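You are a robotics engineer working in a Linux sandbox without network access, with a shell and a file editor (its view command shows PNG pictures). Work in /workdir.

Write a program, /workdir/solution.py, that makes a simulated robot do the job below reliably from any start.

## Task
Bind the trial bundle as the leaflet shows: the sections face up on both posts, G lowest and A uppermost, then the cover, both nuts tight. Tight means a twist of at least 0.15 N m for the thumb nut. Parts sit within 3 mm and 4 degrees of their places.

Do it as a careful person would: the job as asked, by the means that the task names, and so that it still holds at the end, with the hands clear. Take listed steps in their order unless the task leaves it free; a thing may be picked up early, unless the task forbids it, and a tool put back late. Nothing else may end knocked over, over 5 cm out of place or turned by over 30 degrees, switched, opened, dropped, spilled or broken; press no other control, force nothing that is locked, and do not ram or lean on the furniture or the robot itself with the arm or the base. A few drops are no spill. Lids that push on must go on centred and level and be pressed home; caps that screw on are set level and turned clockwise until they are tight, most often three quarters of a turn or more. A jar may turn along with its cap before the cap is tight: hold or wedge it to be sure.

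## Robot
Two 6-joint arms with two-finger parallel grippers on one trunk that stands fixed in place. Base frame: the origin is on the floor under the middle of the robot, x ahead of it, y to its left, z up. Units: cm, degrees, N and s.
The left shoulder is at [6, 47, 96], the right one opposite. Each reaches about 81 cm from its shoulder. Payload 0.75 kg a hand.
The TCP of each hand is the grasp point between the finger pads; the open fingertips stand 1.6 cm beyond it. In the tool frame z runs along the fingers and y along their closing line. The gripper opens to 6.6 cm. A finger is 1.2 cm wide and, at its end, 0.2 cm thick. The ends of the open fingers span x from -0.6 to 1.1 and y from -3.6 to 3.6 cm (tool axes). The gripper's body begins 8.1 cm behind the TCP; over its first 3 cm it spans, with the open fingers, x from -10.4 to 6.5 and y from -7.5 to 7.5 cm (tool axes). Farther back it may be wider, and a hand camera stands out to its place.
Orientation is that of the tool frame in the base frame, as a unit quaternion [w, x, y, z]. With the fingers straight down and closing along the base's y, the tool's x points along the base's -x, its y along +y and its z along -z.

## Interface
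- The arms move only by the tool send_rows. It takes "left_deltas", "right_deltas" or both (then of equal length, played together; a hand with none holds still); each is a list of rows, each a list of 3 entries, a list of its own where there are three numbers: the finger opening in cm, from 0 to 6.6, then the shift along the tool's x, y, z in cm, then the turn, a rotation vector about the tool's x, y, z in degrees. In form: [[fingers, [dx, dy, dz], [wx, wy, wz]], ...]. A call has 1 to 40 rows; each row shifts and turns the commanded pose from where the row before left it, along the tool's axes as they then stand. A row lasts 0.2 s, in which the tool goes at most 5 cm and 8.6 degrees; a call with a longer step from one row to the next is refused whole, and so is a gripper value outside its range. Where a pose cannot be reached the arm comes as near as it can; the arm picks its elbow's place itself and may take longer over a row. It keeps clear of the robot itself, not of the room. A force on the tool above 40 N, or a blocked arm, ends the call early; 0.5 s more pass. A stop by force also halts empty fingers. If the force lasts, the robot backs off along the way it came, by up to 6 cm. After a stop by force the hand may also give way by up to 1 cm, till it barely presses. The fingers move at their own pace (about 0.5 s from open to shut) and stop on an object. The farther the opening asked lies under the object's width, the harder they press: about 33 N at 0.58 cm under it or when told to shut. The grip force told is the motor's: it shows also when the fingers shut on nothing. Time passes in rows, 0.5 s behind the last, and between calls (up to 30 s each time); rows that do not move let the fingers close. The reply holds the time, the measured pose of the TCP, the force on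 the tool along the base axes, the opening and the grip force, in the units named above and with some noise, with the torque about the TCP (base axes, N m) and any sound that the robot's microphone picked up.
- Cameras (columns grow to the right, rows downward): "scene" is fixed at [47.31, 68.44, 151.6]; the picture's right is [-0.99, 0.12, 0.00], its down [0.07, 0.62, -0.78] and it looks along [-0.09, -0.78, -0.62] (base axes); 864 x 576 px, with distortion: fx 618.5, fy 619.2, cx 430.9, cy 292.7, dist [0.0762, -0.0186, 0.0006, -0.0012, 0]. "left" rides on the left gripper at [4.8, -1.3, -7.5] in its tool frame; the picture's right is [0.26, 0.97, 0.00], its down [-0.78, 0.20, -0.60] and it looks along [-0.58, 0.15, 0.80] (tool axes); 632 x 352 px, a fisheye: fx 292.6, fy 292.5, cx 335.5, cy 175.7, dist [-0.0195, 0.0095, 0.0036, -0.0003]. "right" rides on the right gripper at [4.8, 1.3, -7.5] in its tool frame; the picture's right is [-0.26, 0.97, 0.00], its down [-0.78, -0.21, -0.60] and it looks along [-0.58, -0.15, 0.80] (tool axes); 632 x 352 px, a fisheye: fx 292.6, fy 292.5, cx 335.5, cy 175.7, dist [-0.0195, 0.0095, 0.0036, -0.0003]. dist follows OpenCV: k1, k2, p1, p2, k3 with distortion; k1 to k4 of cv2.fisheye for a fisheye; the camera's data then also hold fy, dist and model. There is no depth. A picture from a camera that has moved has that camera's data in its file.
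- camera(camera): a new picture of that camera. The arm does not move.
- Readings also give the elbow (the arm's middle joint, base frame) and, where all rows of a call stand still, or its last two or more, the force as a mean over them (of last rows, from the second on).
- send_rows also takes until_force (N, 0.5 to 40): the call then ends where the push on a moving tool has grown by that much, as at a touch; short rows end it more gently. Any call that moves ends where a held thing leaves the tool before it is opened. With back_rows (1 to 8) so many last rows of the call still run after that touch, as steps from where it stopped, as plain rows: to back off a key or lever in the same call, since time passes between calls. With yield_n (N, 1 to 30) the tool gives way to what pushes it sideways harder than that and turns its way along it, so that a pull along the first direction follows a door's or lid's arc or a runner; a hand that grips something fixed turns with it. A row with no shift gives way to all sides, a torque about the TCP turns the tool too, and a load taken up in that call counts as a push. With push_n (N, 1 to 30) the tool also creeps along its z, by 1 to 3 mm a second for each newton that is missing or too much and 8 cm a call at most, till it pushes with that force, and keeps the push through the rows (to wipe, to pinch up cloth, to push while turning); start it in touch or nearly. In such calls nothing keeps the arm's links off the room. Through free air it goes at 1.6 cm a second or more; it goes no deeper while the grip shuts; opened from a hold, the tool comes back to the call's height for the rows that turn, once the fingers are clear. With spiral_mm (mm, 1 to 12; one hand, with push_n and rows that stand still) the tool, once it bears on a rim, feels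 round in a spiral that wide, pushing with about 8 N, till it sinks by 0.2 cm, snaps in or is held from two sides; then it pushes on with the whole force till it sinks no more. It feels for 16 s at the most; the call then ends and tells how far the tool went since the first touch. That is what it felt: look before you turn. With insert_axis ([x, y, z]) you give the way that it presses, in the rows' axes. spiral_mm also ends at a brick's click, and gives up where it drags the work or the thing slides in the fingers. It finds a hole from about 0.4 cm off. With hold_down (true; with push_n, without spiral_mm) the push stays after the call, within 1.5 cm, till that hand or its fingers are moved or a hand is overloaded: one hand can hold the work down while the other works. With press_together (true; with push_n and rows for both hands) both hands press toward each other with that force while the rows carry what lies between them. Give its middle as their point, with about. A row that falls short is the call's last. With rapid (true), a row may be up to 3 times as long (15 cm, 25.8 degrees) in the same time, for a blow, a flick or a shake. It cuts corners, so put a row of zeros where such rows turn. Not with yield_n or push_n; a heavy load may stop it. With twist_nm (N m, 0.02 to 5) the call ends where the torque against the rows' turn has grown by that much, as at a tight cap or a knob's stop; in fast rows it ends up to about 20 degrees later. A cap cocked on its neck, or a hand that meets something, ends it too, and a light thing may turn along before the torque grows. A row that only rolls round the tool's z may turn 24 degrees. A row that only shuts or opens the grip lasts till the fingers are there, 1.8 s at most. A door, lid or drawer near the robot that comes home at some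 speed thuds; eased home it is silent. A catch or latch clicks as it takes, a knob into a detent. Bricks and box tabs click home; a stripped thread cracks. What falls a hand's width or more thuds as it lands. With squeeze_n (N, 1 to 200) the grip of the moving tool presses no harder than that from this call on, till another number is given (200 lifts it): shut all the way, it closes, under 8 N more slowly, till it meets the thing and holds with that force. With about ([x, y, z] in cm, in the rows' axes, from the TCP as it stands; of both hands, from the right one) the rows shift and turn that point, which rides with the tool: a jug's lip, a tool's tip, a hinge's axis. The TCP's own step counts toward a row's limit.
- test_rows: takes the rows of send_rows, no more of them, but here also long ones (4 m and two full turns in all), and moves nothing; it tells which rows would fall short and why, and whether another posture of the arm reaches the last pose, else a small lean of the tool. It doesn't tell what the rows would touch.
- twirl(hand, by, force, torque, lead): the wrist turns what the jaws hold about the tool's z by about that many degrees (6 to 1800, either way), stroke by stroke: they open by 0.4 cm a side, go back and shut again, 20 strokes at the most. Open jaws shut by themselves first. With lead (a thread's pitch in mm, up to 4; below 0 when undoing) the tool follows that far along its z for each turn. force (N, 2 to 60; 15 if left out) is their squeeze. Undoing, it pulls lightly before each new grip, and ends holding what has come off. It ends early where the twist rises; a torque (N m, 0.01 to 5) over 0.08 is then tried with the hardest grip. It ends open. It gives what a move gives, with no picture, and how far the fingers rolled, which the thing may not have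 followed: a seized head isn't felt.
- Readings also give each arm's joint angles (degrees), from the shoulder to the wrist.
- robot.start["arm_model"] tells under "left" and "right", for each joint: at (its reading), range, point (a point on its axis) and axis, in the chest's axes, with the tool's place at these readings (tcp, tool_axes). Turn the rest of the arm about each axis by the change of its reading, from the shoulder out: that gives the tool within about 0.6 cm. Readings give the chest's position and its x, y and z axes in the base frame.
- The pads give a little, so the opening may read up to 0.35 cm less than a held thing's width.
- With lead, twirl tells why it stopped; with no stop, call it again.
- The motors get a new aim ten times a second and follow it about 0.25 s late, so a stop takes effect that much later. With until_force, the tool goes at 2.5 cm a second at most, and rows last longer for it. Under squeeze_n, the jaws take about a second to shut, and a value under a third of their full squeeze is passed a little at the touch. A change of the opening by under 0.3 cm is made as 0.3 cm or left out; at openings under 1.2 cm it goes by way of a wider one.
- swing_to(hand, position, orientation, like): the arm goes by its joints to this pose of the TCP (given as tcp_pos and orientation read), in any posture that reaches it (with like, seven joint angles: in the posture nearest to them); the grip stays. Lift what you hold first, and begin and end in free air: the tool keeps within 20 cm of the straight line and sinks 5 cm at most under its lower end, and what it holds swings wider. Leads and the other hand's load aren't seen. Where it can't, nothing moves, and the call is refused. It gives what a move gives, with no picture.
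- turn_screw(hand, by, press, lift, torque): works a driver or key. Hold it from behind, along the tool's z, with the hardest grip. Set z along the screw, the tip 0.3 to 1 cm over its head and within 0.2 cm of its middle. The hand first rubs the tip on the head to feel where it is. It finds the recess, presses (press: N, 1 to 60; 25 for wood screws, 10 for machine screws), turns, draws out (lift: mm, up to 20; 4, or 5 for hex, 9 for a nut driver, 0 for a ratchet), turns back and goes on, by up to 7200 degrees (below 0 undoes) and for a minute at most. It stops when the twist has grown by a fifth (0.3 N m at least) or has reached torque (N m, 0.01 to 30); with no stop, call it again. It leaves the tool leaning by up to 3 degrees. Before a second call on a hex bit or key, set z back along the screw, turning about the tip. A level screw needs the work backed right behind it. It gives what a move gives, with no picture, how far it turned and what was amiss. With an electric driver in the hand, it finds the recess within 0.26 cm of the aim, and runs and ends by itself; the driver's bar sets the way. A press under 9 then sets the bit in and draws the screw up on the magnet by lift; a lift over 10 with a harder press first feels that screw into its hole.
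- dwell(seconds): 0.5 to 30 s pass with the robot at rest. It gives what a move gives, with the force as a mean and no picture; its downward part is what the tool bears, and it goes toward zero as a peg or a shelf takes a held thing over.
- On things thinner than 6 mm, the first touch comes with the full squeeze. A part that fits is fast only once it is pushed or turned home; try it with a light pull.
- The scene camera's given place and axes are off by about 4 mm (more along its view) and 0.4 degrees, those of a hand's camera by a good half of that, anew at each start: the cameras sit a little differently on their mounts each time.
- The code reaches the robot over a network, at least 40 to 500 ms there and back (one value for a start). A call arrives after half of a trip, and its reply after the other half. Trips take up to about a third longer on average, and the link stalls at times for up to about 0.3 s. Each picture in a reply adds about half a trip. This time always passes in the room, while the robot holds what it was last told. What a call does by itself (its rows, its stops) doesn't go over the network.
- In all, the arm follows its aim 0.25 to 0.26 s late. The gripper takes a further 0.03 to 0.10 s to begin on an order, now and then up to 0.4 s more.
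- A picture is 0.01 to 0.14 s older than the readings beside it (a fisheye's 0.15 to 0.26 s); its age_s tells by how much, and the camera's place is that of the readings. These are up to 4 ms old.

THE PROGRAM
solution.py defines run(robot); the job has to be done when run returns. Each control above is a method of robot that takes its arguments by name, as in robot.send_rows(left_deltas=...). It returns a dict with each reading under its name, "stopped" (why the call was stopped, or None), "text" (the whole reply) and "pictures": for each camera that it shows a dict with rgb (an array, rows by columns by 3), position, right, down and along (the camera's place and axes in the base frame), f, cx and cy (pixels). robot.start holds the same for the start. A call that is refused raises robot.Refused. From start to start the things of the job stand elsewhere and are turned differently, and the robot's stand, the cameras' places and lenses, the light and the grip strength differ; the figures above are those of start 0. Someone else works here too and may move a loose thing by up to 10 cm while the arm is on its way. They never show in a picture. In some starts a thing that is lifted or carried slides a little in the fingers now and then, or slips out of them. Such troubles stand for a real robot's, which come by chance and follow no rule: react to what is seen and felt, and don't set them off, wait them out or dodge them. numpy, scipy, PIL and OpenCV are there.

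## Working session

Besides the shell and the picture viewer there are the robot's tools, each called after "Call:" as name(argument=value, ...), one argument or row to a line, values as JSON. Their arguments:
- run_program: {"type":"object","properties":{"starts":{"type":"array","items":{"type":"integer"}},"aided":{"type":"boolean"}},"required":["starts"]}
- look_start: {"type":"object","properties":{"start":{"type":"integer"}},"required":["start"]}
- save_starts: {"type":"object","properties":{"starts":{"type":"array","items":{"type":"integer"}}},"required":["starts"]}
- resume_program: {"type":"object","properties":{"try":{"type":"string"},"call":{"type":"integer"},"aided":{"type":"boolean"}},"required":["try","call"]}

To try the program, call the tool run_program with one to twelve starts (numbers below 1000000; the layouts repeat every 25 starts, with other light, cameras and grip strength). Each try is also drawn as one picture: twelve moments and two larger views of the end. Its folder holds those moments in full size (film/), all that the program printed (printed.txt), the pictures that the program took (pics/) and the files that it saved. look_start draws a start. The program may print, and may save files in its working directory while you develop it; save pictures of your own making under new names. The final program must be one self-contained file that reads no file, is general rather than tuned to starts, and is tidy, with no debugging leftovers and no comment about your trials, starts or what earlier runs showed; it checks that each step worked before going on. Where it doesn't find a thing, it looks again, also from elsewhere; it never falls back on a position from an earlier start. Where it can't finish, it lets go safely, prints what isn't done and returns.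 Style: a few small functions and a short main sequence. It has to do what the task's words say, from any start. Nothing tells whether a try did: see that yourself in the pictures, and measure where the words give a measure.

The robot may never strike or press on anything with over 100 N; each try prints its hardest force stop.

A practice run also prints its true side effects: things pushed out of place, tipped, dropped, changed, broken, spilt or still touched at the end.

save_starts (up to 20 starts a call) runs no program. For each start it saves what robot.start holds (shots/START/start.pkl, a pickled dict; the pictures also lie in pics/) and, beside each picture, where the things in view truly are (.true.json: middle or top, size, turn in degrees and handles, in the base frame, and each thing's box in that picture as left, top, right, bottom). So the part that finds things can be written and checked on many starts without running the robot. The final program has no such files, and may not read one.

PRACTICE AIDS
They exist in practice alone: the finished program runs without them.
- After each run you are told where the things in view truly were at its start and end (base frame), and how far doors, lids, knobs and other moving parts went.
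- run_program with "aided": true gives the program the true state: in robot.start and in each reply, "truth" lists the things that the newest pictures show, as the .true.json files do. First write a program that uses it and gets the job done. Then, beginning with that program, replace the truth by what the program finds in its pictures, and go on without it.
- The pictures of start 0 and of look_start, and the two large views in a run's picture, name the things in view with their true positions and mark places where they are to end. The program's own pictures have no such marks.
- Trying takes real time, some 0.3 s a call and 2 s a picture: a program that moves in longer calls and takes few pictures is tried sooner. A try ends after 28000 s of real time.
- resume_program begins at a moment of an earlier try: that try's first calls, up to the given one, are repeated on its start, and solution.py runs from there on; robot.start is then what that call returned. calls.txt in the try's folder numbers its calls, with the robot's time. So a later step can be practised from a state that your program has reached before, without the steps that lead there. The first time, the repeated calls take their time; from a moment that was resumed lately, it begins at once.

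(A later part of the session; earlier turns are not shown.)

```bash
cd /workdir && ls && ls src dev runs && wc -l src/*.py && cat dev/build.sh && cat dev/sol_main.py && cat dev/rig.py
```

```text
dev
geo2.pkl
pics
runs
shots
solution.py
src
start0
view
dev:
__pycache__
b1.py
b2.py
build.sh
cam.py
col2.py
colstat.py
core.py
core_old.py
d2.py
dry.py
dv.py
err1.py
err2.py
feas.py
fing.py
geo1.py
geo2.py
geo3.py
geo4.py
id1.py
kin.py
layouts.py
lib0.py
lk.py
mont.py
n1.py
n2.py
n3.py
n4.py
n5.py
n6.py
n7.py
n8.py
o1.py
rep.py
rig.py
sheet.py
sol_main.py
t1.py
t2.py
t3.py
t4.py
t5.py
t6.py
t7.py
t8.py
t9.py
topdown.py
truths.py

runs:
002_start1
004_start4
005_start4
006_start4
007_start12
007_start2
007_start4
007_start8
008_start12
008_start2
008_start4
009_start12
009_start4
010_start12
011_start2
012_start2
012_start4
013_start2
013_start4
014_start2
014_start4
015_start2
016_start2
017_start2
018_start2
019_start2
020_start2
021_start2
022_start2
023_start2
024_start2
025_start2
026_start0
026_start11
026_start12
026_start14
026_start3
026_start4
027_start12

src:
00_head.py
10_space.py
20_things.py
30_vision.py
40_arm.py
50_room.py
60_survey.py
70_plates.py
80_nuts.py
   13 src/00_head.py
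   75 src/10_space.py
  117 src/20_things.py
  194 src/30_vision.py
  188 src/40_arm.py
  163 src/50_room.py
  117 src/60_survey.py
  302 src/70_plates.py
  300 src/80_nuts.py
 1469 total
#!/bin/bash
cd /workdir && cat src/[0-9]*.py > dev/core.py
import sys; sys.path.insert(0,'/workdir/dev')
import os; os.environ['OMP_NUM_THREADS']=os.environ['OPENBLAS_NUM_THREADS']='1'
from rig import *
def run(robot):
    room=begin(robot)
    try:
        survey(room); save(room,'survey')
        for plate in room.plates:
            lay(room,plate); save(room,plate.name[-1])
        park(room,room.left)
        for i,post in enumerate(POSTS):
            bind(room,room.jig.pose@shift(*(post+POST_TOP*Z))); save(room,f'n{i}')
        park(room,room.right); print('DONE')
    except Exception as e:
        log(traceback.format_exc()); print('FAIL',room.robot.n,repr(e),'<'.join(f.name for f in traceback.extract_tb(e.__traceback__)[::-1][:6]))
        for c in 'scene','left','right': room.robot.camera(camera=c)
"""dev harness: checkpoints, timing, view log"""
from d2 import *
import time, os, traceback, gzip, copy as _copy
ROOM=[None]
def log(*a):
    if not ROOM[0]: return print(*a)
    with open('log.txt','a') as o: print(*a,file=o)
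class Spy:
    """counts calls so that checkpoints can be resumed"""
    def __init__(s,robot): s._r=robot; s.n=0; s.start=robot.start; s.Refused=robot.Refused; s.truth=robot.start.get('truth')
    def __getattr__(s,k):
        f=getattr(s._r,k)
        def g(**kw):
            s.n+=1; r=f(**kw)
            if r.get('truth'): s.truth=r['truth']
            if r.get('stopped'): print('  STOP',s.n,k,r['stopped'][:70]); log('  STOP',s.n,k,r['stopped'],[(t['name'][:9],t['centre'],t['tilt']) for t in s.truth or []])
            if 'heard' in r.get('text','') or 'sound' in r.get('text',''): log('  SOUND',s.n,[l for l in r['text'].split('\n') if 'heard' in l or 'sound' in l])
            with open('replies.txt','a') as o: o.write(f'#{s.n} {sys._getframe(1).f_code.co_name}<{sys._getframe(2).f_code.co_name}<{sys._getframe(3).f_code.co_name} {k} {({a:(len(b) if "deltas" in a else b) for a,b in kw.items()})}\n{r.get("text")}\n')
            return r
        return g
def bare(room,f):
    r=room.robot; keep=[(a,a.reply) for a in(room.left,room.right)]
    room.robot=room.left.robot=room.right.robot=None
    for a,rep in keep: a.reply={k:v for k,v in rep.items() if k!='pictures'}
    try: f(r)
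    finally: room.robot=room.left.robot=room.right.robot=r
def save(room,tag):
    bare(room,lambda r:pickle.dump((room,r.n,r.start),open(f'ck_{tag}.pkl','wb')))
    log(f'== {tag} at call {room.robot.n} cpu {time.process_time():.0f}')
def begin(robot):
    ROOM[0]=Room(Spy(robot)); return ROOM[0]
def load(robot,path):
    room,n,start=pickle.load(open('/workdir/'+path,'rb')); r=Spy(robot); r.n=n; r.start=start; room.robot=room.left.robot=room.right.robot=r; ROOM[0]=room
    room.stand=Room(r).stand; room.__dict__.setdefault('bound',[])
    return room
_look=core.Arm.look
def look(arm):
    v=_look(arm); room=ROOM[0]
    bare(room,lambda r:pickle.dump((room,arm.hand,v.lens,v.fingers,v.pose,v.read,r.truth),open(f'look{r.n:03d}.pkl','wb')))
    return v
core.Arm.look=look
def relook(path):
    room,hand,lens,fingers,p,read,truth=pickle.load(open('/workdir/'+path,'rb')); v=View(lens,fingers); v.pose,v.read=p,read
    return room,getattr(room,hand),v,truth
_fit=core.fit
def logged(view,shown,free,others=(),*a):
    met=_fit(view,shown,free,others,*a); views=[view]
    if ROOM[0] and sys._getframe(1).f_code.co_name!='see_nut': cv2.imwrite(f'fit{ROOM[0].robot.n:03d}_{sys._getframe(1).f_code.co_name}.jpg',overlay(views[0],shown,others,scale=1.5 if views[0].fingers else 1),[cv2.IMWRITE_JPEG_QUALITY,88])
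    return met
core.fit=logged
NAMES=dict(zip(['costs','exhibits','letters','reports','statements','orders','pleadings','front'],[e[0] for e in STACK]))
def true_of(name):
    T=ROOM[0].robot.truth if ROOM[0] else None
    for t in T or []:
        n=t['name'].split()[0]
        if NAMES.get(n,n)==name: return t
def true_holes(plate):
    t,b=true_of(plate.name),true_of('back')
    if not(t and b): return ''
    a=np.radians(t['yaw']+90); L=(6.2 if plate.name=='cover' else 6.9); k=np.radians(t['tilt'])
    d=np.array(t['centre'])+L*np.array([np.cos(a)*np.cos(k),np.sin(a),-np.sin(k)])-b['centre']-[6.2,0,2.7+plate.thickness/2]
    return f"true {d} yaw {t['yaw']+90:.0f} tilt {t['tilt']}"
QUIET=['settle']
def true_nuts():
    return ' '.join(f"T{t['centre'][:2]}{t['foot_top_z']} y{t['yaw']:.0f} t{t['tilt']}" for t in (ROOM[0].robot.truth if ROOM[0] else None) or [] if t['name'].startswith('thumb') and norm(np.array(t['centre'])-ROOM[0].right.tool[:3,3])<7)
def _print(*a,**k):
    if a[0] in QUIET:
        with open('quiet.txt','a') as o: print(ROOM[0].robot.n,*a,file=o)
        return
    if a[0]=='held' and abs(a[3][:3]).max()<.5 and abs(a[3][3:]).max()<2.5 and a[2][0]>.7*a[2][1]: return
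    if a[0] in('holes','lies'):
        p=[p for p in ROOM[0].plates if p not in ROOM[0].stack][0]; a=(*a,true_holes(p))
    if a[0] in('nut','over','down','seat','stroke'): a=(*a,true_nuts())
    log(ROOM[0].robot.n if ROOM[0] else '',*a)
core.print=_print
```

```bash
cd /workdir && cat src/00_head.py src/10_space.py src/20_things.py src/30_vision.py
```

```text
"""Bind the trial bundle: seven sections and the cover onto two posts, then both thumb nuts."""
from contextlib import suppress
from copy import copy
from itertools import combinations, permutations, product

import cv2
import numpy as np
from scipy.linalg import block_diag
from scipy.optimize import least_squares, linear_sum_assignment
from scipy.sparse.csgraph import dijkstra
from scipy.spatial import ConvexHull
from scipy.spatial.transform import Rotation

# ---------------------------------------------------------------- poses (4 x 4, cm and degrees)

inv, norm = np.linalg.inv, np.linalg.norm
X, Y, Z = np.eye(3)


def pose(axes=np.eye(3), at=(0, 0, 0)):
    result = np.tile(np.eye(4), np.broadcast_shapes(np.shape(axes)[:-2], np.shape(at)[:-1]) + (1, 1))
    result[..., :3, :3], result[..., :3, 3] = axes, at
    return result


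def shift(x=0., y=0., z=0.):
    return pose(at=np.stack(np.broadcast_arrays(x, y, z), -1))


def turn(x=0., y=0., z=0.):
    vector = np.stack(np.broadcast_arrays(x, y, z), -1).astype(float)
    axes = Rotation.from_rotvec(np.nan_to_num(vector).reshape(-1, 3), degrees=True).as_matrix()
    return pose(axes.reshape(vector.shape + (3,)))


def twist(step):
    """A pose as its shift and its rotation vector."""
    return np.concatenate([step[..., :3, 3], Rotation.from_matrix(step[..., :3, :3]).as_rotvec(degrees=True)], -1)


def untwist(six):
    six = np.moveaxis(six, -1, 0)
    return shift(*six[:3]) @ turn(*six[3:])


def between(start, end, count):
    return start @ untwist(np.linspace(0, twist(inv(start) @ end), count + 1)[1:])


def place(frame, points):
    points = np.asarray(points, float)
    moved = points.reshape(-1, 3) @ frame[..., :3, :3].swapaxes(-1, -2) + frame[..., None, :3, 3]
    return moved.reshape(frame.shape[:-2] + points.shape)


def unit(vectors):
    return vectors / (norm(vectors, axis=-1, keepdims=True) + 1e-12)


def grid(*ranges):
    return np.stack(np.meshgrid(*ranges, indexing="ij"), -1).reshape(-1, len(ranges)).astype(float)


def spread(limit, step):
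    return np.arange(-int(limit / step), int(limit / step) + 1) * step


class Solid:
    """The convex hull of some corners, with points along its edges."""

    def __init__(self, corners):
        self.planes = np.unique(ConvexHull(corners).equations.round(5), axis=0)
        on = abs(corners @ self.planes[:, :3].T + self.planes[:, 3]) < .01
        self.points = np.concatenate([corners] + [
            np.linspace(corners[i], corners[j], 2 + int(norm(corners[i] - corners[j]) / 3))[1:-1]
            for i, j in combinations(range(len(corners)), 2) if (on[i] & on[j]).sum() > 1])

    def hides(self, eye, points):
        outside = self.planes[:, :3] @ eye + self.planes[:, 3] + .02
        rate = (points - eye) @ self.planes[:, :3].T + 1e-12
        cut = -outside / rate
        return np.where(rate < 0, cut, 0).max(-1).clip(0) < np.where(rate > 0, cut, 1).min(-1).clip(None, 1)


def box(xs, ys, zs):
    return Solid(grid(xs, ys, zs))


# ---------------------------------------------------------------- the things' shapes

TABLE, BOARD = 74., 80.2  # heights of the table and of the back board's face
POSTS, POST_TOP = np.array([[0., -4., 0.], [0., 4., 0.]]), 5.25
NUT_RADIUS, NUT_HEIGHT = 1.135, 1.3
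STACK = [  # from below: name, paint, thickness, place of the tab
    ("section G", "grey", .4, -9), ("section F", "pink", .6, -6), ("section E", "blue", .6, -3),
    ("section D", "green", .6, 0), ("section C", "yellow", .7, 3), ("section B", "orange", .4, 6),
    ("section A", "red", .5, 9), ("cover", "purple", .2, None)]


def edge(start, end, outward, facing=Z, beyond=(0, 0, 0), spacing=.4):
    """Marks along a line where paint ends. Each holds its point, the line's way, the way out of the paint,
    the painted face's normal and that of a face beyond which has the same paint."""
    start, end = np.array(start, float), np.array(end, float)
    count = max(1, int(norm(end - start) / spacing))
    points = start + (end - start) * (np.arange(count)[:, None] + .5) / count
    return np.array([[point, unit(end - start), outward, facing, beyond] for point in points])


def window(xs, ys):
    """Marks round a rectangle that is left out of the paint."""
    return np.concatenate([edge((x, ys[0] + .3, 0), (x, ys[1] - .3, 0), side * X) for x, side in zip(xs, (1, -1))] +
                          [edge((xs[0] + .3, y, 0), (xs[1] - .3, y, 0), side * Y) for y, side in zip(ys, (1, -1))])


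def ring(centre, radius, sign, count=12):
    ways = turn(z=np.arange(count) * 360 / count)[:, :3, 0]
    return np.array([[centre + radius * way, np.cross(Z, way), sign * way, Z, 0 * Z] for way in ways])


def box_edges(*spans):
    """Marks on the long edges of a painted box, once for either face that meets there."""
    axes, marks = np.eye(3), []
    for (i, j, k), a, b in product(permutations(range(3)), (0, 1), (0, 1)):
        start, end = np.zeros(3), np.zeros(3)
        start[[i, j, k]] = spans[i][a], spans[j][b], spans[k][0]
        end[[i, j, k]] = spans[i][a], spans[j][b], spans[k][1]
        if norm(end - start) > .5:
            marks.append(edge(start, end, (2 * a - 1) * axes[i], (2 * b - 1) * axes[j], (2 * a - 1) * axes[i]))
    return np.concatenate(marks)


class Body:
    """A rigid thing: its solids, its pose, its paint and the marks where that ends."""

    def __init__(self, solids, frame=np.eye(4), paint=None, marks=np.zeros((0, 5, 3))):
        self.solids, self.pose, self.paint, self.marks = solids, frame, paint, marks

    def marks_for(self, eye):
        """The marks that show from a point given in the body's frame."""
        sight = unit(eye - self.marks[:, 0])
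        return self.marks[((sight * self.marks[:, 3]).sum(-1) > .08) & ((sight * self.marks[:, 4]).sum(-1) <= .08)]


class Plate(Body):
    """A section or a board. The origin is on its face between the holes; x runs from the tab edge to the holes."""

    def __init__(self, name, paint, thickness, tab, label=True):
        self.name, self.thickness = name, thickness
        self.front, self.back, side, sheet = (-13.9, 1.5, 10.8, .2) if tab is None else (-13.6, 1.2, 10.5, .08)
        spans = (self.front, self.back), (-side, side)
        solids, marks = [box(*spans, (-thickness, 0))], [box_edges(*spans, (-sheet, 0))]
        if tab is not None:
            solids.append(box((self.front - 1.4, self.front + .1), (tab - 1.5, tab + 1.5), (-sheet - .1, .1)))
        if label:
            marks += [window((-11, -4.4) if tab is None else (-10.72, -5.71), (-7, 7))]
            marks += [ring(hole, .32, -1) for hole in POSTS]
        super().__init__(solids, paint=paint, marks=np.concatenate(marks))

    def marks_for(self, eye):
        marks = super().marks_for(eye)
        return marks[unit(eye - marks[:, 0])[:, 2] > .1]


class Round(Body):
    """Upright brass cylinders, known by their outline against whatever lies behind them."""

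    def __init__(self, centres, radius, bottom, top):
        self.centres, self.radius, self.bottom, self.top = centres, radius, bottom, top
        rim = ring(0, .9 * radius, 1, 6)[:, 0]
        super().__init__([Solid(np.r_[centre + rim + bottom * Z, centre + rim + top * Z]) for centre in centres])

    def marks_for(self, eye):
        marks = []
        for centre in self.centres:
            side = unit(np.cross(Z, eye - centre))
            for way in side, -side:
                foot = centre + self.radius * way
                marks.append(edge(foot + self.bottom * Z, foot + self.top * Z, way, spacing=.2))
            for height in self.bottom, self.top:
                rim = ring(centre + height * Z, self.radius, 1, 12 + int(20 * self.radius))
                near = ((eye - rim[:, 0]) * rim[:, 2]).sum(-1) > 0
                marks.append(rim[near != ((eye[2] > height) == (height == self.top))])
        return np.concatenate(marks)


class Nut(Round):
    """A thumb nut: a disc with a dark bore, on a short hub. The origin is in the middle of the hub's underside."""

    def __init__(self, frame):
        super().__init__(np.zeros((1, 3)), NUT_RADIUS, .43, NUT_HEIGHT - .03)
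        self.pose = frame

    def marks_for(self, eye):
        bore = ring(NUT_HEIGHT * Z, .25, 1)
        return np.r_[super().marks_for(eye), bore[unit(eye - bore[:, 0])[:, 2] > .3]]


def wooden_jig():
    """The jig's platform, lip and fences. The origin is between the posts, on the back board."""
    spans = [((-14.39, 2.36), (-11.67, 11.67), (-1.48, -.28)), ((-14.42, -14.), (-11.2, 11.2), (-.28, .05)),
             ((1.63, 2.35), (-11.68, 11.68), (-.28, .7)), ((-6.13, 1.63), (10.93, 11.68), (-.28, .7)),
             ((-6.13, 1.63), (-11.68, -10.93), (-.28, .7))]
    return Body([box(*span) for span in spans], paint="wood", marks=np.concatenate([box_edges(*s) for s in spans]))


# ---------------------------------------------------------------- pictures

PAINTS = {  # each in shade and in light, against the table's grey
    "white": [(1., 1., 1.), (1.3, 1.3, 1.3)], "grey": [(.58, .58, .57), (.75, .75, .74)],
    "black": [(.15, .15, .15), (.33, .33, .33)], "wood": [(.5, .37, .22), (.95, .77, .48), (1.2, 1.06, .84)],
    "purple": [(.27, .14, .28), (.55, .32, .58), (.72, .5, .78)], "red": [(.74, .26, .24), (1., .45, .42)],
    "orange": [(.95, .58, .23), (1.25, .88, .48)], "yellow": [(.85, .7, .26), (1.2, 1.1, .5)],
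    "green": [(.42, .7, .4), (.65, .97, .68)], "blue": [(.28, .43, .64), (.5, .72, 1.)],
    "pink": [(1.05, .76, .88), (1.25, 1.03, 1.18)]}


def tint(rgb):
    """Colours as two chroma values and a lightness that counts for little."""
    light = rgb.mean(-1) + .06
    return np.stack([(rgb[..., 0] - rgb[..., 1]) / light,
                     .6 * (rgb[..., 0] + rgb[..., 1] - 2 * rgb[..., 2]) / light, .3 * np.log(light)], -1)


def sample(image, pixels):
    flat = np.nan_to_num(pixels).reshape(-1, pixels.shape[-2], 2).clip(-9, 9999).astype(np.float32)
    parts = [cv2.remap(image, flat[i:i + 30000], None, cv2.INTER_LINEAR, borderMode=cv2.BORDER_REPLICATE)
             for i in range(0, len(flat), 30000)]
    return np.concatenate(parts).reshape(pixels.shape[:-1] + image.shape[2:])


class View:
    """A picture, its lens, and the pose of its camera."""

    def __init__(self, picture, fingers=()):
        axes = np.array([picture["right"], picture["down"], picture["along"]]).T
        self.pose = pose(Rotation.from_matrix(axes).as_matrix(), picture["position"])
        self.lens, self.fingers = picture, fingers
        rgb = picture["rgb"].astype(np.float32) + 1
        red, green, blue = rgb[::4, ::4].reshape(-1, 3).T
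        plain = (abs((red + blue) / green - 2) < .16) & (abs(blue / red - .88) < .2) & (green > 90)
        self.rgb = rgb / np.median(np.c_[red, green, blue][plain], axis=0) if plain.sum() > 50 else rgb / 170
        self.tint = tint(cv2.GaussianBlur(self.rgb, (0, 0), .7))
        self.paints, self.shares = dict(PAINTS), {}

    def project(self, points):
        x, y, z = np.moveaxis(place(inv(self.pose), points), -1, 0)
        k = self.lens["dist"]
        if self.lens["model"] == "fisheye":
            radius = np.hypot(x, y) + 1e-9
            angle = np.arctan2(radius, z).clip(None, 1.5)
            scale = angle * np.polyval([*k[3::-1], 1], angle ** 2) / radius
            u, v = x * scale, y * scale
        else:
            x, y = (x / z.clip(1e-3)).clip(-1.5, 1.5), (y / z.clip(1e-3)).clip(-1.5, 1.5)
            r2 = x * x + y * y
            scale = np.polyval([k[4], k[1], k[0], 1], r2)
            u = x * scale + 2 * k[2] * x * y + k[3] * (r2 + 2 * x * x)
            v = y * scale + 2 * k[3] * x * y + k[2] * (r2 + 2 * y * y)
        return np.stack([self.lens["f"] * u + self.lens["cx"], self.lens["fy"] * v + self.lens["cy"]], -1)

    def holds(self, pixels):
        size = np.array(self.rgb.shape[1::-1])
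        inside = ((pixels > 4) & (pixels < size - 5)).all(-1)
        if self.lens["model"] == "fisheye":
            inside &= norm(pixels - [self.lens["cx"], self.lens["cy"]], axis=-1) < 1.05 * self.lens["f"]
        return inside

    def clear(self, points, bodies):
        """Which points these bodies don't hide."""
        clear = np.ones(len(points), bool)
        for body in bodies:
            back = inv(body.pose)
            eye, local = place(back, self.pose[:3, 3]), place(back, points)
            for solid in body.solids:
                clear[clear] = ~solid.hides(eye, local[clear])
        return clear

    def sees(self, points, bodies):
        return self.holds(self.project(points)) & self.clear(points, [*bodies, Body(self.fingers, self.pose)])

    def adapt(self, plate, bodies):
        """Add a plate's paint and its label's white, as the light falls on them here, to the known shades."""
        face = grid(np.arange(-13, 1), spread(9, 1.5), [.05])
        on_label = (abs(face[:, 0] + 8.2) < 2.5) & (abs(face[:, 1]) < 7)
        for paint, part in (plate.paint, ~on_label), ("white", on_label):
            points = place(plate.pose, face[part])
            points = points[self.sees(points, [plate, *bodies])]
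            if len(points) > 12:
                shade = np.median(sample(self.rgb, self.project(points)), axis=0)
                self.paints[paint], self.shares = [*self.paints[paint], shade], {}

    def marks(self, body, bodies):
        """The body's marks in sight: their points, their pixels and the way out of the paint in the picture."""
        marks = body.marks_for(place(inv(body.pose), self.pose[:3, 3]))
        marks = marks[self.sees(place(body.pose, marks[:, 0]), bodies)]
        pixels, along, outward = (self.project(place(body.pose, marks[:, 0] + step))
                                  for step in (0, .05 * marks[:, 1], .05 * marks[:, 2]))
        normal = unit(along - pixels)[:, ::-1] * [1, -1]
        return place(body.pose, marks[:, 0]), pixels, normal * np.sign(((outward - pixels) * normal).sum(-1))[:, None]

    def share(self, paint):
        """For each pixel, how likely it is to show that paint."""
        if not self.shares:
            odds = {name: sum((.003 + cv2.transform(np.square(self.tint - shade), np.ones((1, 3)))) ** -2
                              for shade in tint(np.float32(shades))) for name, shades in self.paints.items()}
            total = sum(odds.values())
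            self.shares = {name: (value / total).astype(np.float32) for name, value in odds.items()}
        return self.shares[paint]


def crossings(view, body, bodies, reach):
    """Where the picture shows the body's paint end, near each mark: points, normals, misses in pixels, weights."""
    points, pixels, normal = view.marks(body, bodies)
    if not len(points):
        return points, normal, np.zeros(0), np.zeros(0)
    steps = np.arange(-reach - 2, reach + 2.1, .5)
    line = pixels[:, None] + normal[:, None] * steps[:, None]
    rgb = np.mean([sample(view.rgb, line + side * normal[:, None, ::-1] * [1, -1]) for side in (-1, 0, 1)], axis=0)
    if body.paint:
        share = sample(view.share(body.paint), line)
    else:
        share = (norm(rgb - rgb[:, -2:-1], axis=-1) / .25).clip(0, 1)
    slope = norm(rgb[:, 2:] - rgb[:, :-2], axis=-1)
    peak = (slope[:, 3:-3] >= slope[:, 2:-4]) & (slope[:, 3:-3] >= slope[:, 4:-2])
    score = peak * (slope[:, 3:-3] / .06).clip(0, 1) * (share[:, :-8] - share[:, 8:]).clip(0)
    best = (score / (1 + (steps[4:-4] / reach) ** 2)).argmax(1)
    rows = np.arange(len(best))
    window = slope[rows[:, None], best[:, None] + np.arange(1, 6)]
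    window = (window - .5 * window[:, 2:3]).clip(0) + 1e-9
    miss = steps[best + 4] + window @ np.linspace(-1, 1, 5) / window.sum(1)
    return points, normal, miss, (score[rows, best] / .4).clip(0, 1) * (score[rows, best] > .1)


def leverage(view, points, normal, frame):
    """Pixels along the normals that the points go for each cm and degree that they move with the frame."""
    pixels = view.project(points)
    push = np.stack([((view.project(points + .01 * axis) - pixels) * normal).sum(-1) / .01
                     for axis in frame[:3, :3].T], -1)
    return np.c_[push, np.radians(np.cross(place(inv(frame), points), push))]


def within(shifts, turns, pivot=(0, 0, 0)):
    """How firmly a pose is believed that may be off by so many cm and degrees, at and about a point of its own."""
    rows = np.eye(6)
    rows[:3, 3:] = np.radians(np.cross(pivot, np.eye(3)))
    rows /= np.r_[np.ones(3) * shifts, np.ones(3) * turns][:, None]
    return rows.T @ rows


def fit(view, shown, free, others=(), reaches=(10, 10, 8, 6, 4, 3, 2, 2)):
    """Move what is free (bodies or the view, each with how firmly its pose is believed) till the shown bodies'
    marks lie on the picture's edges. Gives, for each shown body, how many marks met an edge and how many it shows."""
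    expected, trust = [thing.pose for thing in free], block_diag(*free.values())
    for reach in reaches:
        matrix, met = trust.copy(), []
        vector = trust @ np.concatenate([twist(inv(thing.pose) @ first) for thing, first in zip(free, expected)])
        for body in shown:
            points, normal, miss, weight = crossings(view, body, [*shown, *others], reach)
            met.append([np.sum((weight > 0) & (abs(miss) < 1.2)), len(miss)])
            weight = .3 * weight / (1 + (4 * miss / reach) ** 2) * (2 / reach) ** 2
            rows = np.hstack([leverage(view, points, normal, thing.pose) * ((thing is body) - (thing is view))
                              for thing in free])
            matrix += rows.T @ (rows * weight[:, None])
            vector += rows.T @ (miss * weight)
        covariance = inv(matrix)
        for i, (thing, step) in enumerate(zip(free, (covariance @ vector).reshape(-1, 6))):
            thing.pose, thing.scatter = thing.pose @ untwist(step), covariance[6 * i:6 * i + 6, 6 * i:6 * i + 6]
    return np.array(met)


def matched(met, least, share=.5):
    found, shown = met.reshape(-1, 2).sum(0)
    return found >= max(least, share * shown)


def contrast(view, body, frames, others, width, count=50):
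    """For the body at each of these poses near its own: how well its paint ends where its marks are."""
    marks = body.marks_for(place(inv(body.pose), view.pose[:3, 3]))
    marks = marks[view.clear(place(body.pose, marks[:, 0]), others)]
    marks = marks[::len(marks) // count + 1]
    if not len(marks):
        return np.zeros(len(frames))
    inner, outer = (view.project(place(frames, marks[:, 0] + side * marks[:, 2])) for side in (-width, width))
    share = view.share(body.paint)
    return ((sample(share, inner) - sample(share, outer)) * view.holds(outer)).mean(-1)


def about(frame, *ranges):
    """Motions in the room: each combination of these shifts (x, y, z) and turns (x, y, z) in the frame's axes."""
    return frame @ untwist(grid(*ranges)) @ inv(frame)


def search(view, bodies, motions, others=(), width=.5):
    """The motion after which the bodies match the picture best, and how well they then do."""
    score = np.mean([contrast(view, body, motions @ body.pose, [*bodies, *others], width)
                     for body in bodies if body.paint], axis=0)
    return motions[score.argmax()], score.max()
```

```bash
cd /workdir && cat src/40_arm.py src/50_room.py src/60_survey.py
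```

```text
# ---------------------------------------------------------------- the arms

UPPER_ARM, FOREARM, HAND = (5.955, 30.), 30., 20.
LOWEST, HIGHEST = np.array([-120, -70, 16, -171, 12, -171]), np.array([120, 69.5, 165, 171, 116, 171])
# How far friction and sag leave each joint from its aim, going down and going up.
LAG = np.array([[.17, 2.3, .8, .17, .2, .2], [-.2, .12, -.25, -.15, -.3, -.15]])
# The doubt about each joint's zero, about the shoulder's pose and about the camera's mount.
ARM_DOUBT = np.array([2.5, 1.5, 1.5, 4, 2, 3, .6, .6, .15, .1, .1, .4, .2, .2, .2, .25, .25, .25])
EMPTY = .07  # fingers that have shut on nothing are nearer than this
FINGER = np.concatenate([grid((-.6, .9), (0, .3), [1.6]), grid((-1.2, 1.75), (0, 2.9), [-2.6]),
                         grid((-1.8, 2.1), (0, 3.6), [-4.2]), grid((-2, 2.3), (0, 3.6), [-8.1])])
LINKS = [[box((-2.5, 8), (-3.5, 3.5), (8, 33))], [box((0, 32), (-3.2, 3.2), (-3, 3))],
         [box((-2.2, 2.3), (-7.5, 7.5), (-10.6, -8.1)), box((-3.3, 3.3), (-3.5, 3.5), (-21, -10)),
          box((-11, -3), (-2.6, 2.6), (-15, -8.5)), box((2.6, 6.5), (-2.6, 2.6), (-10, -6.5))]]


class Unfinished(Exception):
    """A step that can't be done."""


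class Dropped(Unfinished):
    """What a hand carried has left it."""


def links(base, side, joints):
    """The poses of the upper arm, the forearm and the tool."""
    waist, shoulder, elbow, roll, bend, spin = np.moveaxis(joints, -1, 0)
    upper = base @ turn(z=side * waist) @ turn(y=shoulder)
    fore = upper @ shift(UPPER_ARM[0], 0, UPPER_ARM[1]) @ turn(y=elbow - 90) @ turn(x=side * roll)
    return upper, fore, fore @ shift(FOREARM) @ turn(y=bend + 90) @ turn(z=side * spin) @ shift(z=HAND)


def joints_for(base, side, tools):
    """The joints that give these tool poses; out of reach the elbow comes out straight."""
    tools = inv(base) @ tools
    x, y, z = np.moveaxis(tools[..., :3, 3] - HAND * tools[..., :3, 2], -1, 0)
    upper, crook = np.hypot(*UPPER_ARM), np.arctan2(*UPPER_ARM)
    reach = norm([x, y, z], axis=0)
    at_shoulder = np.arccos(np.clip((upper ** 2 + reach ** 2 - FOREARM ** 2) / (2 * upper * reach), -1, 1))
    at_elbow = np.arccos(np.clip((reach ** 2 - upper ** 2 - FOREARM ** 2) / (2 * upper * FOREARM), -1, 1))
    waist, shoulder, elbow = np.degrees([np.arctan2(y, x), np.arctan2(np.hypot(x, y), z) - at_shoulder - crook,
                                         at_elbow + crook])
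    rest = inv(turn(z=waist) @ turn(y=shoulder + elbow - 90)) @ tools @ turn(y=-90)
    roll, bend, spin = np.degrees([np.arctan2(rest[..., 1, 0], -rest[..., 2, 0]), np.arccos(rest[..., 0, 0].clip(-1, 1)),
                                   np.arctan2(rest[..., 0, 1], rest[..., 0, 2])])
    return np.stack([side * waist, shoulder, elbow, side * roll, bend, side * spin], -1)


class Arm:
    """One arm. Its joints and its tool pose are the true ones, as far as its camera has shown the readings' errors."""

    def __init__(self, robot, hand):
        self.robot, self.hand, self.side = robot, hand, 1 if hand == "right" else -1
        model, chest = robot.start["arm_model"][hand], np.round(robot.start["chest position"], 1)
        self.shoulder = shift(*(chest + model["point"][1]))
        self.errors, self.sightings, self.lag = np.zeros(18), [], LAG.copy()
        self.held, self.in_hand, self.opening = None, np.eye(4), 6.6
        self.take_in(robot.start)
        self.aim, self.mount = self.told, inv(self.told) @ View(robot.start["pictures"][hand]).pose

    def take_in(self, reply):
        w, *xyz = reply[self.hand + "_orientation"]
        self.told = pose(Rotation.from_quat([*xyz, w]).as_matrix(), reply[self.hand + "_tcp_pos"])
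        self.width, self.reply = reply[self.hand + "_gripper_width"], reply
        if self.held:
            self.held.pose = self.tool @ self.in_hand

    @property
    def joints(self):
        return joints_for(self.shoulder, self.side, self.told) + self.errors[:6]

    @property
    def tool(self):
        return self.links(self.joints)[2]

    def links(self, joints):
        return links(self.shoulder @ untwist(self.errors[6:12]), self.side, joints)

    def solve(self, tools):
        return joints_for(self.shoulder @ untwist(self.errors[6:12]), self.side, tools)

    def strain(self, joints):
        """A cost that grows toward the joints' limits and is infinite beyond them."""
        room = np.minimum(joints - self.errors[:6] - LOWEST, HIGHEST - joints + self.errors[:6])
        return np.where(room > 0, np.exp(-room.clip(0) / 8), np.inf).sum(-1)

    def camera(self, read, errors):
        tool = links(self.shoulder @ untwist(errors[6:12]), self.side, read + errors[:6])[2]
        return tool @ self.mount @ untwist(errors[12:])

    def fingers(self, width):
        return [FINGER * [1, sign, 1] + sign * width / 2 * Y for sign in (-1, 1)]

    def bodies(self):
        upper, fore, tool = self.links(self.joints)
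        return [Body(LINKS[0], upper), Body(LINKS[1], fore),
                Body(LINKS[2] + [Solid(finger) for finger in self.fingers(self.width)], tool)]

    def view(self, reply):
        return View(reply["pictures"][self.hand], [Solid(place(inv(self.mount), f)) for f in self.fingers(self.width)])

    def look(self):
        """A new picture from the hand's camera, at the pose where that is believed to be."""
        self.take_in(self.robot.dwell(seconds=.5))
        view = self.view(self.robot.camera(camera=self.hand))
        view.read = joints_for(self.shoulder, self.side, view.pose @ inv(self.mount))
        view.pose = self.camera(view.read, self.errors)
        return view

    def calibrate(self, view):
        """Fit the readings' errors to all pictures whose true pose was found."""
        scatter = view.scatter + np.diag(np.repeat([.06, .12], 3) ** 2)
        self.sightings.append((view.read, inv(view.pose), inv(np.linalg.cholesky(scatter))))
        read, back, weight = map(np.array, zip(*self.sightings))

        def misses(errors):
            miss = weight @ twist(back @ self.camera(read, errors))[..., None]
            return np.r_[miss.ravel(), errors / ARM_DOUBT]

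        self.errors = least_squares(misses, self.errors, loss="soft_l1", f_scale=2, max_nfev=12).x

    def aim_for(self, joints, way=0):
        """The pose to command for these joints, when each comes down (-1), comes up (1) or rests (0)."""
        lag = (self.lag[0] * (1 - way) + self.lag[1] * (1 + way)) / 2
        return links(self.shoulder, self.side, joints - self.errors[:6] - lag)[2]

    def resume(self):
        """Make the commanded pose known, at the start and after a call that was stopped."""
        self.aim = self.aim_for(self.joints)
        x, y, z, w = Rotation.from_matrix(self.aim[:3, :3]).as_quat().tolist()
        self.take_in(self.robot.swing_to(hand=self.hand, position=self.aim[:3, 3].tolist(), orientation=[w, x, y, z]))

    def send(self, aims, **options):
        poses = [self.aim]
        for aim in aims:
            step = twist(inv(poses[-1]) @ aim)
            poses.extend(between(poses[-1], aim, 1 + int(max(norm(step[:3]) / 4.9, norm(step[3:]) / 8.5))))
        steps, self.aim = twist(inv(poses[:-1]) @ poses[1:]), poses[-1]
        for first in range(0, len(steps), 40):
            rows = [[float(self.opening), step[:3].tolist(), step[3:].tolist()] for step in steps[first:first + 40]]
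            self.take_in(self.robot.send_rows(**{self.hand + "_deltas": rows}, **options))
            if self.reply["stopped"]:
                self.aim = self.told
            if self.held and self.width < EMPTY:
                self.held = None
                raise Dropped(f"the {self.hand} hand has lost its load")
            if self.reply["stopped"]:
                return False
        return True

    def grip(self, opening, squeeze=200):
        if opening != self.opening:
            self.opening = opening
            self.send([self.aim_for(self.joints)] * 2, squeeze_n=squeeze)

    def follow(self, path, pace=1., **options):
        """Drive the joints through a path, each aimed past its goal by its lag; tell whether nothing stopped them."""
        path = np.vstack([self.joints, path])
        fine = np.vstack([path[:1]] + [np.linspace(a, b, 2 + int(abs(b - a).max() / 2))[1:] for a, b in zip(path, path[1:])])
        tools = self.links(fine)[2]
        steps = twist(inv(tools[:-1]) @ tools[1:])
        clock = np.r_[0, np.maximum(norm(steps[:, :3], axis=1) / 3.5, norm(steps[:, 3:], axis=1) / 6.5).cumsum() / pace]
        ticks = np.linspace(0, clock[-1], 2 + int(clock[-1]))
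        marks = np.array([np.interp(ticks, clock, column) for column in fine.T]).T
        way, aims = np.zeros(6), []
        for before, mark in zip(marks, marks[1:]):
            way = (.8 * way + (mark - before) / .1).clip(-1, 1)
            aims.append(self.aim_for(mark, way))
        return self.send(aims, **options)

    def glide(self, tool, pace=.5):
        """Move the tool straight to a pose."""
        step = twist(inv(self.tool) @ tool)
        return self.follow(self.solve(between(self.tool, tool, 1 + int(norm(step[:3]) + norm(step[3:]) / 3))), pace)

    def settle(self, tool, tolerance, onward=-Z, point=(0, 0, 0)):
        """Bring a point of the tool exactly to its place. At each try all joints come from 2 cm behind, the way
        that they turn when the tool goes on, so that their lags repeat and can be learnt."""
        goal = self.solve(tool)
        way = self.solve(shift(*onward) @ tool) - goal
        for _ in range(4):
            self.follow([goal - np.copysign(np.maximum(2 * abs(way), [.5, 1, 1.2, .8, .8, .8]), way)], .5)
            self.follow([goal], .13)
            miss = place(self.tool, point) - place(tool, point)
            print("settle", miss)
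            self.lag = (self.lag + .8 * (self.joints - goal) * [way < 0, way >= 0]).clip(LAG - 1, LAG + 1)
            if norm(miss - .5 * (miss @ onward) * onward) < tolerance:
                break
# ---------------------------------------------------------------- the room and the ways through it

PARKED = np.array([0, -35, 95, 0, 100, 0.])
UPRIGHT = pose(np.array([-Z, -X, Y]).T)  # a plate standing on its hole edge and facing along y


class Sorter(Body):
    """Four slots in a row along y, which is also the way that the plates face."""

    def __init__(self, frame, plates):
        super().__init__([box((-8, 8), (-10, 10), (0, 5))], frame)
        self.plates = list(plates)
        for plate, y in zip(plates, (np.arange(4) - 1.5) * 5.5):
            plate.pose = frame @ shift(0, y + plate.thickness / 2, 1.4 + plate.back) @ UPRIGHT

    def move(self, motion):
        for body in self, *self.plates:
            body.pose = motion @ body.pose

    def hull(self):
        if not self.plates:
            return self
        points = np.concatenate([place(inv(self.pose) @ plate.pose, solid.points) for plate in self.plates for solid in plate.solids])
        return Body(self.solids + [box(*np.c_[points.min(0) - .3, points.max(0) + .3])], self.pose)


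class Room:
    """What is known of the things, and the two arms among them."""

    def __init__(self, robot):
        self.robot, self.left, self.right = robot, Arm(robot, "left"), Arm(robot, "right")
        self.jig, self.posts = wooden_jig(), Round(POSTS, .25, 0, POST_TOP - .17)
        self.plates, self.stack = [Plate(*entry) for entry in STACK], [Plate("back board", "purple", .2, None, False)]
        self.sorters, self.bound = [], []
        self.table = Body([box((10, 120), (-120, 120), (0, TABLE))])
        self.stand = Body([box((-40, 18), (-90, 90), (78, 83.3))])
        self.unseen = [Body([box((20, 120), (-120, 120), (0, 92))])]

    def put_jig(self, frame):
        self.jig.pose = self.posts.pose = self.stack[0].pose = frame

    @property
    def height(self):
        return sum(plate.thickness for plate in self.stack[1:])

    def other(self, arm):
        return self.left if arm is self.right else self.right

    def surroundings(self, arm):
        """What an arm keeps clear of even while it works: the furniture, the leaflet behind the jig, the other arm."""
        leaflet = Solid(np.r_[grid((4.5, 36), (-32, 32), [-6]), grid((17, 36), (-32, 32), [21])])
        other = self.other(arm)
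        return [self.table, self.stand, Body([leaflet], self.jig.pose), *other.bodies(), *filter(None, [other.held])]

    def bundle(self):
        """The jig on its runners, with all that lies on it."""
        pile = np.r_[grid((-13.9, 1.6), (-10.9, 10.9), (-1, self.height)), grid([-15.1], (-10.5, -7.5), [0]),
                     grid([-15.1], (7.5, 10.5), [max(0, self.height - .2)])]
        return Body([box((-12, 1), (-9.7, 9.7), (-6.2, -1.5)), box((-14.4, 2.4), (-11.7, 11.7), (-1.5, .7)), Solid(pile),
                     box((-.3, .3), (-4.3, 4.3), (0, POST_TOP))], self.jig.pose)

    def obstacles(self, arm):
        sorters = [sorter.hull() for sorter in self.sorters]
        return [*self.surroundings(arm), self.bundle(), *sorters, *self.bound, *self.unseen]

    def screens(self, arm=None):
        """All that may hide something from that arm's camera."""
        bodies = [self.jig, *self.stack[-1:], *self.sorters, *(plate for sorter in self.sorters for plate in sorter.plates)]
        for each in self.left, self.right:
            bodies += [*filter(None, [each.held]), *(each.bodies() if each is not arm else [])]
        return bodies


def gaps(arm, joints, obstacles, width=None):
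    """For each posture, how far the arm and its load stay from each obstacle."""
    hand = [solid.points for solid in LINKS[2] + [Solid(finger) for finger in arm.fingers(width or arm.width)]]
    load = [place(arm.in_hand, solid.points) for solid in arm.held.solids] if arm.held else []
    parts = LINKS[0][0].points, LINKS[1][0].points, np.concatenate(hand + load)
    points = np.concatenate([place(*pair) for pair in zip(arm.links(np.reshape(joints, (-1, 6))), parts)], axis=1)
    return distances(points, obstacles)


def distances(points, obstacles):
    """From each set of points to each obstacle."""
    flat = np.r_[points.reshape(-1, 3).T, np.ones((1, points[..., 0].size))].astype(np.float32)
    return np.stack([np.min([(np.float32(solid.planes @ inv(body.pose)) @ flat).max(0).reshape(points.shape[:-1]).min(-1)
                             for solid in body.solids], axis=0) for body in obstacles], -1)


def route(arm, goal, obstacles, margin):
    """A short path of joints to the goal, searched among random postures. Only near its ends may the margin shrink."""
    ends, random = np.array([arm.joints, goal]), np.random.default_rng(int(9 * margin))
    at_ends = gaps(arm, ends, obstacles)

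    def clear(joints):
        away = abs(joints[:, None] - ends).max(-1)[..., None]
        return (gaps(arm, joints, obstacles) > np.minimum(margin, (at_ends - .3 + margin / 40 * away).min(1))).all(-1)

    def passable(a, b):
        return clear(np.linspace(a, b, 3 + int(abs(b - a).max() / 2.5))).all()

    if passable(*ends):
        return ends[1:]
    nearby = shift(*(random.normal([-3, 0, 8], 6, (120, 1, 3)).T)).reshape(-1, 1, 4, 4) @ arm.links(ends)[2]
    anywhere = ends[0] + random.random((250, 1)) * (goal - ends[0]) + random.normal([0, -12, -5, 0, 0, 0], 20, (250, 6))
    nodes = np.r_[arm.solve(nearby).reshape(-1, 6), anywhere]
    nodes = nodes[np.isfinite(arm.strain(nodes))]
    nodes = np.r_[ends, nodes[clear(nodes)]]
    lengths, checked = 4 + norm((nodes[:, None] - nodes) * [1, 1, 1, .4, .5, .3], axis=-1) ** 1.1, set()
    for _ in range(600):
        before, path = dijkstra(lengths, indices=1, return_predecessors=True)[1], [0]
        while before[path[-1]] >= 0:
            path.append(before[path[-1]])
        if path[-1] != 1:
            break
        for pair in zip(path, path[1:]):
            if pair not in checked and not passable(*nodes[list(pair)]):
                lengths[pair] = lengths[pair[::-1]] = 0
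                break
            checked.add(pair)
        else:
            return nodes[path[1:]]
    if margin > 1:
        return route(arm, goal, obstacles, margin / 2)
    raise Unfinished(f"the {arm.hand} arm finds no free way")


def travel(room, arm, goal):
    if not arm.follow(route(arm, goal, room.obstacles(arm), 3), .7 if arm.held else 1.):
        raise Unfinished(f"the {arm.hand} arm was stopped on its way: {arm.reply['stopped']}")


def park(room, arm):
    if abs(arm.joints - PARKED).max() > 10:
        travel(room, arm, PARKED)


def viewpoint(room, arm, bodies, nearest, shun=(), obstacles=(), margin=4., screens=(), way=-Z, cone=90):
    """The posture from which the arm's camera tells most about these bodies, away from those to be shunned.
    It looks the given way, give or take so many degrees."""
    random, count = np.random.default_rng(len(shun)), 30000
    centre = np.mean([place(body.pose, solid.points).mean(0) for body in bodies for solid in body.solids[:2]], axis=0)
    along = unit(random.normal(way, cone / 75, (count, 3)))
    right = unit(np.cross(along, random.normal(size=(count, 3))))
    ranges = np.linspace(nearest, nearest + 24, count)[:, None]
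    cameras = pose(np.stack([right, np.cross(along, right), along], -1), centre - along * ranges)
    cameras = cameras @ turn(x=random.uniform(-16, -4, count))
    joints = arm.solve(cameras @ inv(arm.mount))
    keep, blocking = [], [*room.obstacles(arm), *obstacles]
    for part in np.array_split(np.flatnonzero((arm.strain(joints) < 1.1) & (along @ way > np.cos(np.radians(cone)))), 12):
        if len(part) and len(keep) < 150:
            keep.extend(part[gaps(arm, joints[part], blocking).min(-1) > margin][:50])
    if not keep:
        raise Unfinished(f"the {arm.hand} camera can't be brought into view")
    view, screens, worth = arm.view(room.robot.start), [*bodies, *screens], []
    for view.pose, posture in zip(cameras[keep], joints[keep]):
        rows = [leverage(view, *view.marks(body, screens)[::2], body.pose) for body in bodies]
        told = np.mean([np.linalg.slogdet(part.T @ part + np.eye(6))[1] for part in rows])
        near = sum(np.exp(-norm(posture - other) / 40) for other in shun)
        worth.append(told - 12 * near - 2 * arm.strain(posture) - norm(posture - arm.joints) / 100)
    return joints[keep[np.argmax(worth)]]


# ---------------------------------------------------------------- finding the things

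def find_jig(room):
    """Find the jig in the fixed camera's picture; the arms' cameras are then calibrated on it."""
    view = View(room.robot.camera(camera="scene")["pictures"]["scene"])
    shown = [room.jig, *room.stack]
    room.put_jig(shift(50, 0, BOARD))
    motions = about(room.jig.pose, spread(22, .8), spread(40, .8), [0], [0], [0], spread(12, 4))
    room.put_jig(search(view, shown, motions, width=.6)[0] @ room.jig.pose)
    met = fit(view, shown, {body: within((1, 1, .001), (.001, .001, 3)) for body in shown}, room.screens())
    room.put_jig(room.jig.pose)
    return matched(met, 60)


def register(room, view, limit, others=()):
    """Find a hand camera's true pose from the jig in its picture, up to so many degrees from where it is believed."""
    top = room.stack[-1]
    motions = about(view.pose, [0], [0], [-1, 0, 1], *[spread(limit, .7)] * 2, spread(.8 * limit, 2))
    view.pose = inv(search(view, [room.jig, top], motions, others)[0]) @ view.pose
    free = {view: within(1.5, 3), top: within((.05, .05, .02), .2)}
    return matched(fit(view, [room.jig, top, room.posts], free, others, (12, 12, 8, 8, 6, 6, 4, 3, 2)), 80)


def calibrate(room, arm, views):
    """Learn the errors of an arm's readings from pictures of the jig, taken in unlike postures."""
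    tried = []
    while len(arm.sightings) < views:
        if len(tried) > views + 3:
            raise Unfinished(f"the {arm.hand} camera doesn't find the jig")
        tried.append(viewpoint(room, arm, [room.jig], 26, tried, margin=3 if arm.sightings else 6))
        travel(room, arm, tried[-1])
        view = arm.look()
        if register(room, view, 4 if len(arm.sightings) > 1 else 10):
            arm.calibrate(view)


def spot_sorter(view, centre, plates):
    """The row of four of these plates, somewhere round a point, that matches the picture best."""
    along, across, best = spread(18, 1.5), spread(24, .5), (-1,)
    shifts = shift(*grid(along, across).T)
    toward = view.pose[:3, 3] - centre
    for yaw in np.degrees(np.arctan2(-toward[0], toward[1])) + spread(75, 5):
        frame, scores = shift(*centre) @ turn(z=yaw), []
        neighbour = Body([box((-20, 20), (.1, .2), (0, 11))], frame)
        for plate in plates:
            plate.pose = frame @ shift(0, plate.thickness / 2, 1.4 + plate.back) @ UPRIGHT
            scores.append(contrast(view, plate, frame @ shifts @ inv(frame) @ plate.pose, [plate, neighbour], .8, 24))
        scores = np.reshape(scores, (len(plates), len(along), len(across)))
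        rows = np.stack([scores[..., 11 * slot:len(across) - 33 + 11 * slot] for slot in range(4)])
        total = rows.max(1).clip(0).sum(0)
        i, j = np.unravel_index(total.argmax(), total.shape)
        if total[i, j] > best[0]:
            best = total[i, j], frame @ shift(along[i], across[j] + 8.25), rows[..., i, j]
    return Sorter(best[1], [plates[k] for k in linear_sum_assignment(-best[2])[1]])


def fit_sorter(view, sorter, limit):
    """Bring a sorter and its plates to where the picture shows them, up to so many cm from where they were."""
    plates, believed = sorter.plates, view.pose
    for reach, step in [(limit, .15 + limit / 14), (.9, .3)] if limit > 1 else []:
        motions = about(sorter.pose, spread(reach, 2 * step), spread(reach, step), [0], [0], [0], spread(3 * reach, 5 * step))
        sorter.move(search(view, plates, motions, [sorter], step + .1)[0])
    for plate in plates:
        view.adapt(plate, [sorter, *plates])
    doubt = within(.4, .7, place(inv(view.pose), sorter.pose[:3, 3] + 12 * Z))
    met = fit(view, plates, {view: doubt}, [sorter])
    if matched(met, 30):
        sorter.move(believed @ inv(view.pose))
    return met


def front_view(room, sorter, reach, tried, margin=4):
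    """A picture of a sorter from its front, by the arm that it faces, in a posture not tried yet."""
    arm = room.left if sorter.pose[1, 1] > 0 else room.right
    park(room, room.other(arm))
    arm.grip(6.6)
    way = unit(-sorter.pose[:3, 1] - Z)
    tried.append(viewpoint(room, arm, sorter.plates, reach, tried[-2:], margin=margin, way=way, cone=20))
    travel(room, arm, tried[-1])
    return arm.look()


def find_sorters(room):
    """Look on either side of the jig till every plate has been found in a sorter."""
    missing, tried = list(room.plates), []
    for x, y in (-8, 30), (-8, -30), (-16, 26), (-16, -26), (0, 26), (0, -26), (-8, 40), (-8, -40):
        centre = place(room.jig.pose, [x, y, TABLE - BOARD])
        if not missing or any(norm(sorter.pose[:3, 3] - centre) < 25 for sorter in room.sorters):
            continue
        sorter = Sorter(shift(*centre) @ turn(z=180 * (y > 0)), missing[:4])
        for reach in 40, 34:
            view = front_view(room, sorter, reach, tried)
            sorter = spot_sorter(view, sorter.pose[:3, 3], missing)
            if all(matched(met, 25) for met in fit_sorter(view, sorter, 2)):
                room.sorters.append(sorter)
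                missing = [plate for plate in missing if plate not in sorter.plates]
                break
    if missing:
        raise Unfinished("not found: " + ", ".join(plate.name for plate in missing))
    room.unseen = []


def survey(room):
    for arm in room.left, room.right:
        arm.resume()
        arm.glide(shift(z=max(0, 108 - arm.tool[2, 3])) @ arm.tool, 1)
    room.put_jig(shift(50, -15, BOARD))
    for arm in room.right, room.left:
        park(room, arm)
    if not any(find_jig(room) for _ in range(3)):
        raise Unfinished("the jig is not in sight")
    calibrate(room, room.left, 3)
    park(room, room.left)
    calibrate(room, room.right, 3)
    find_sorters(room)
```

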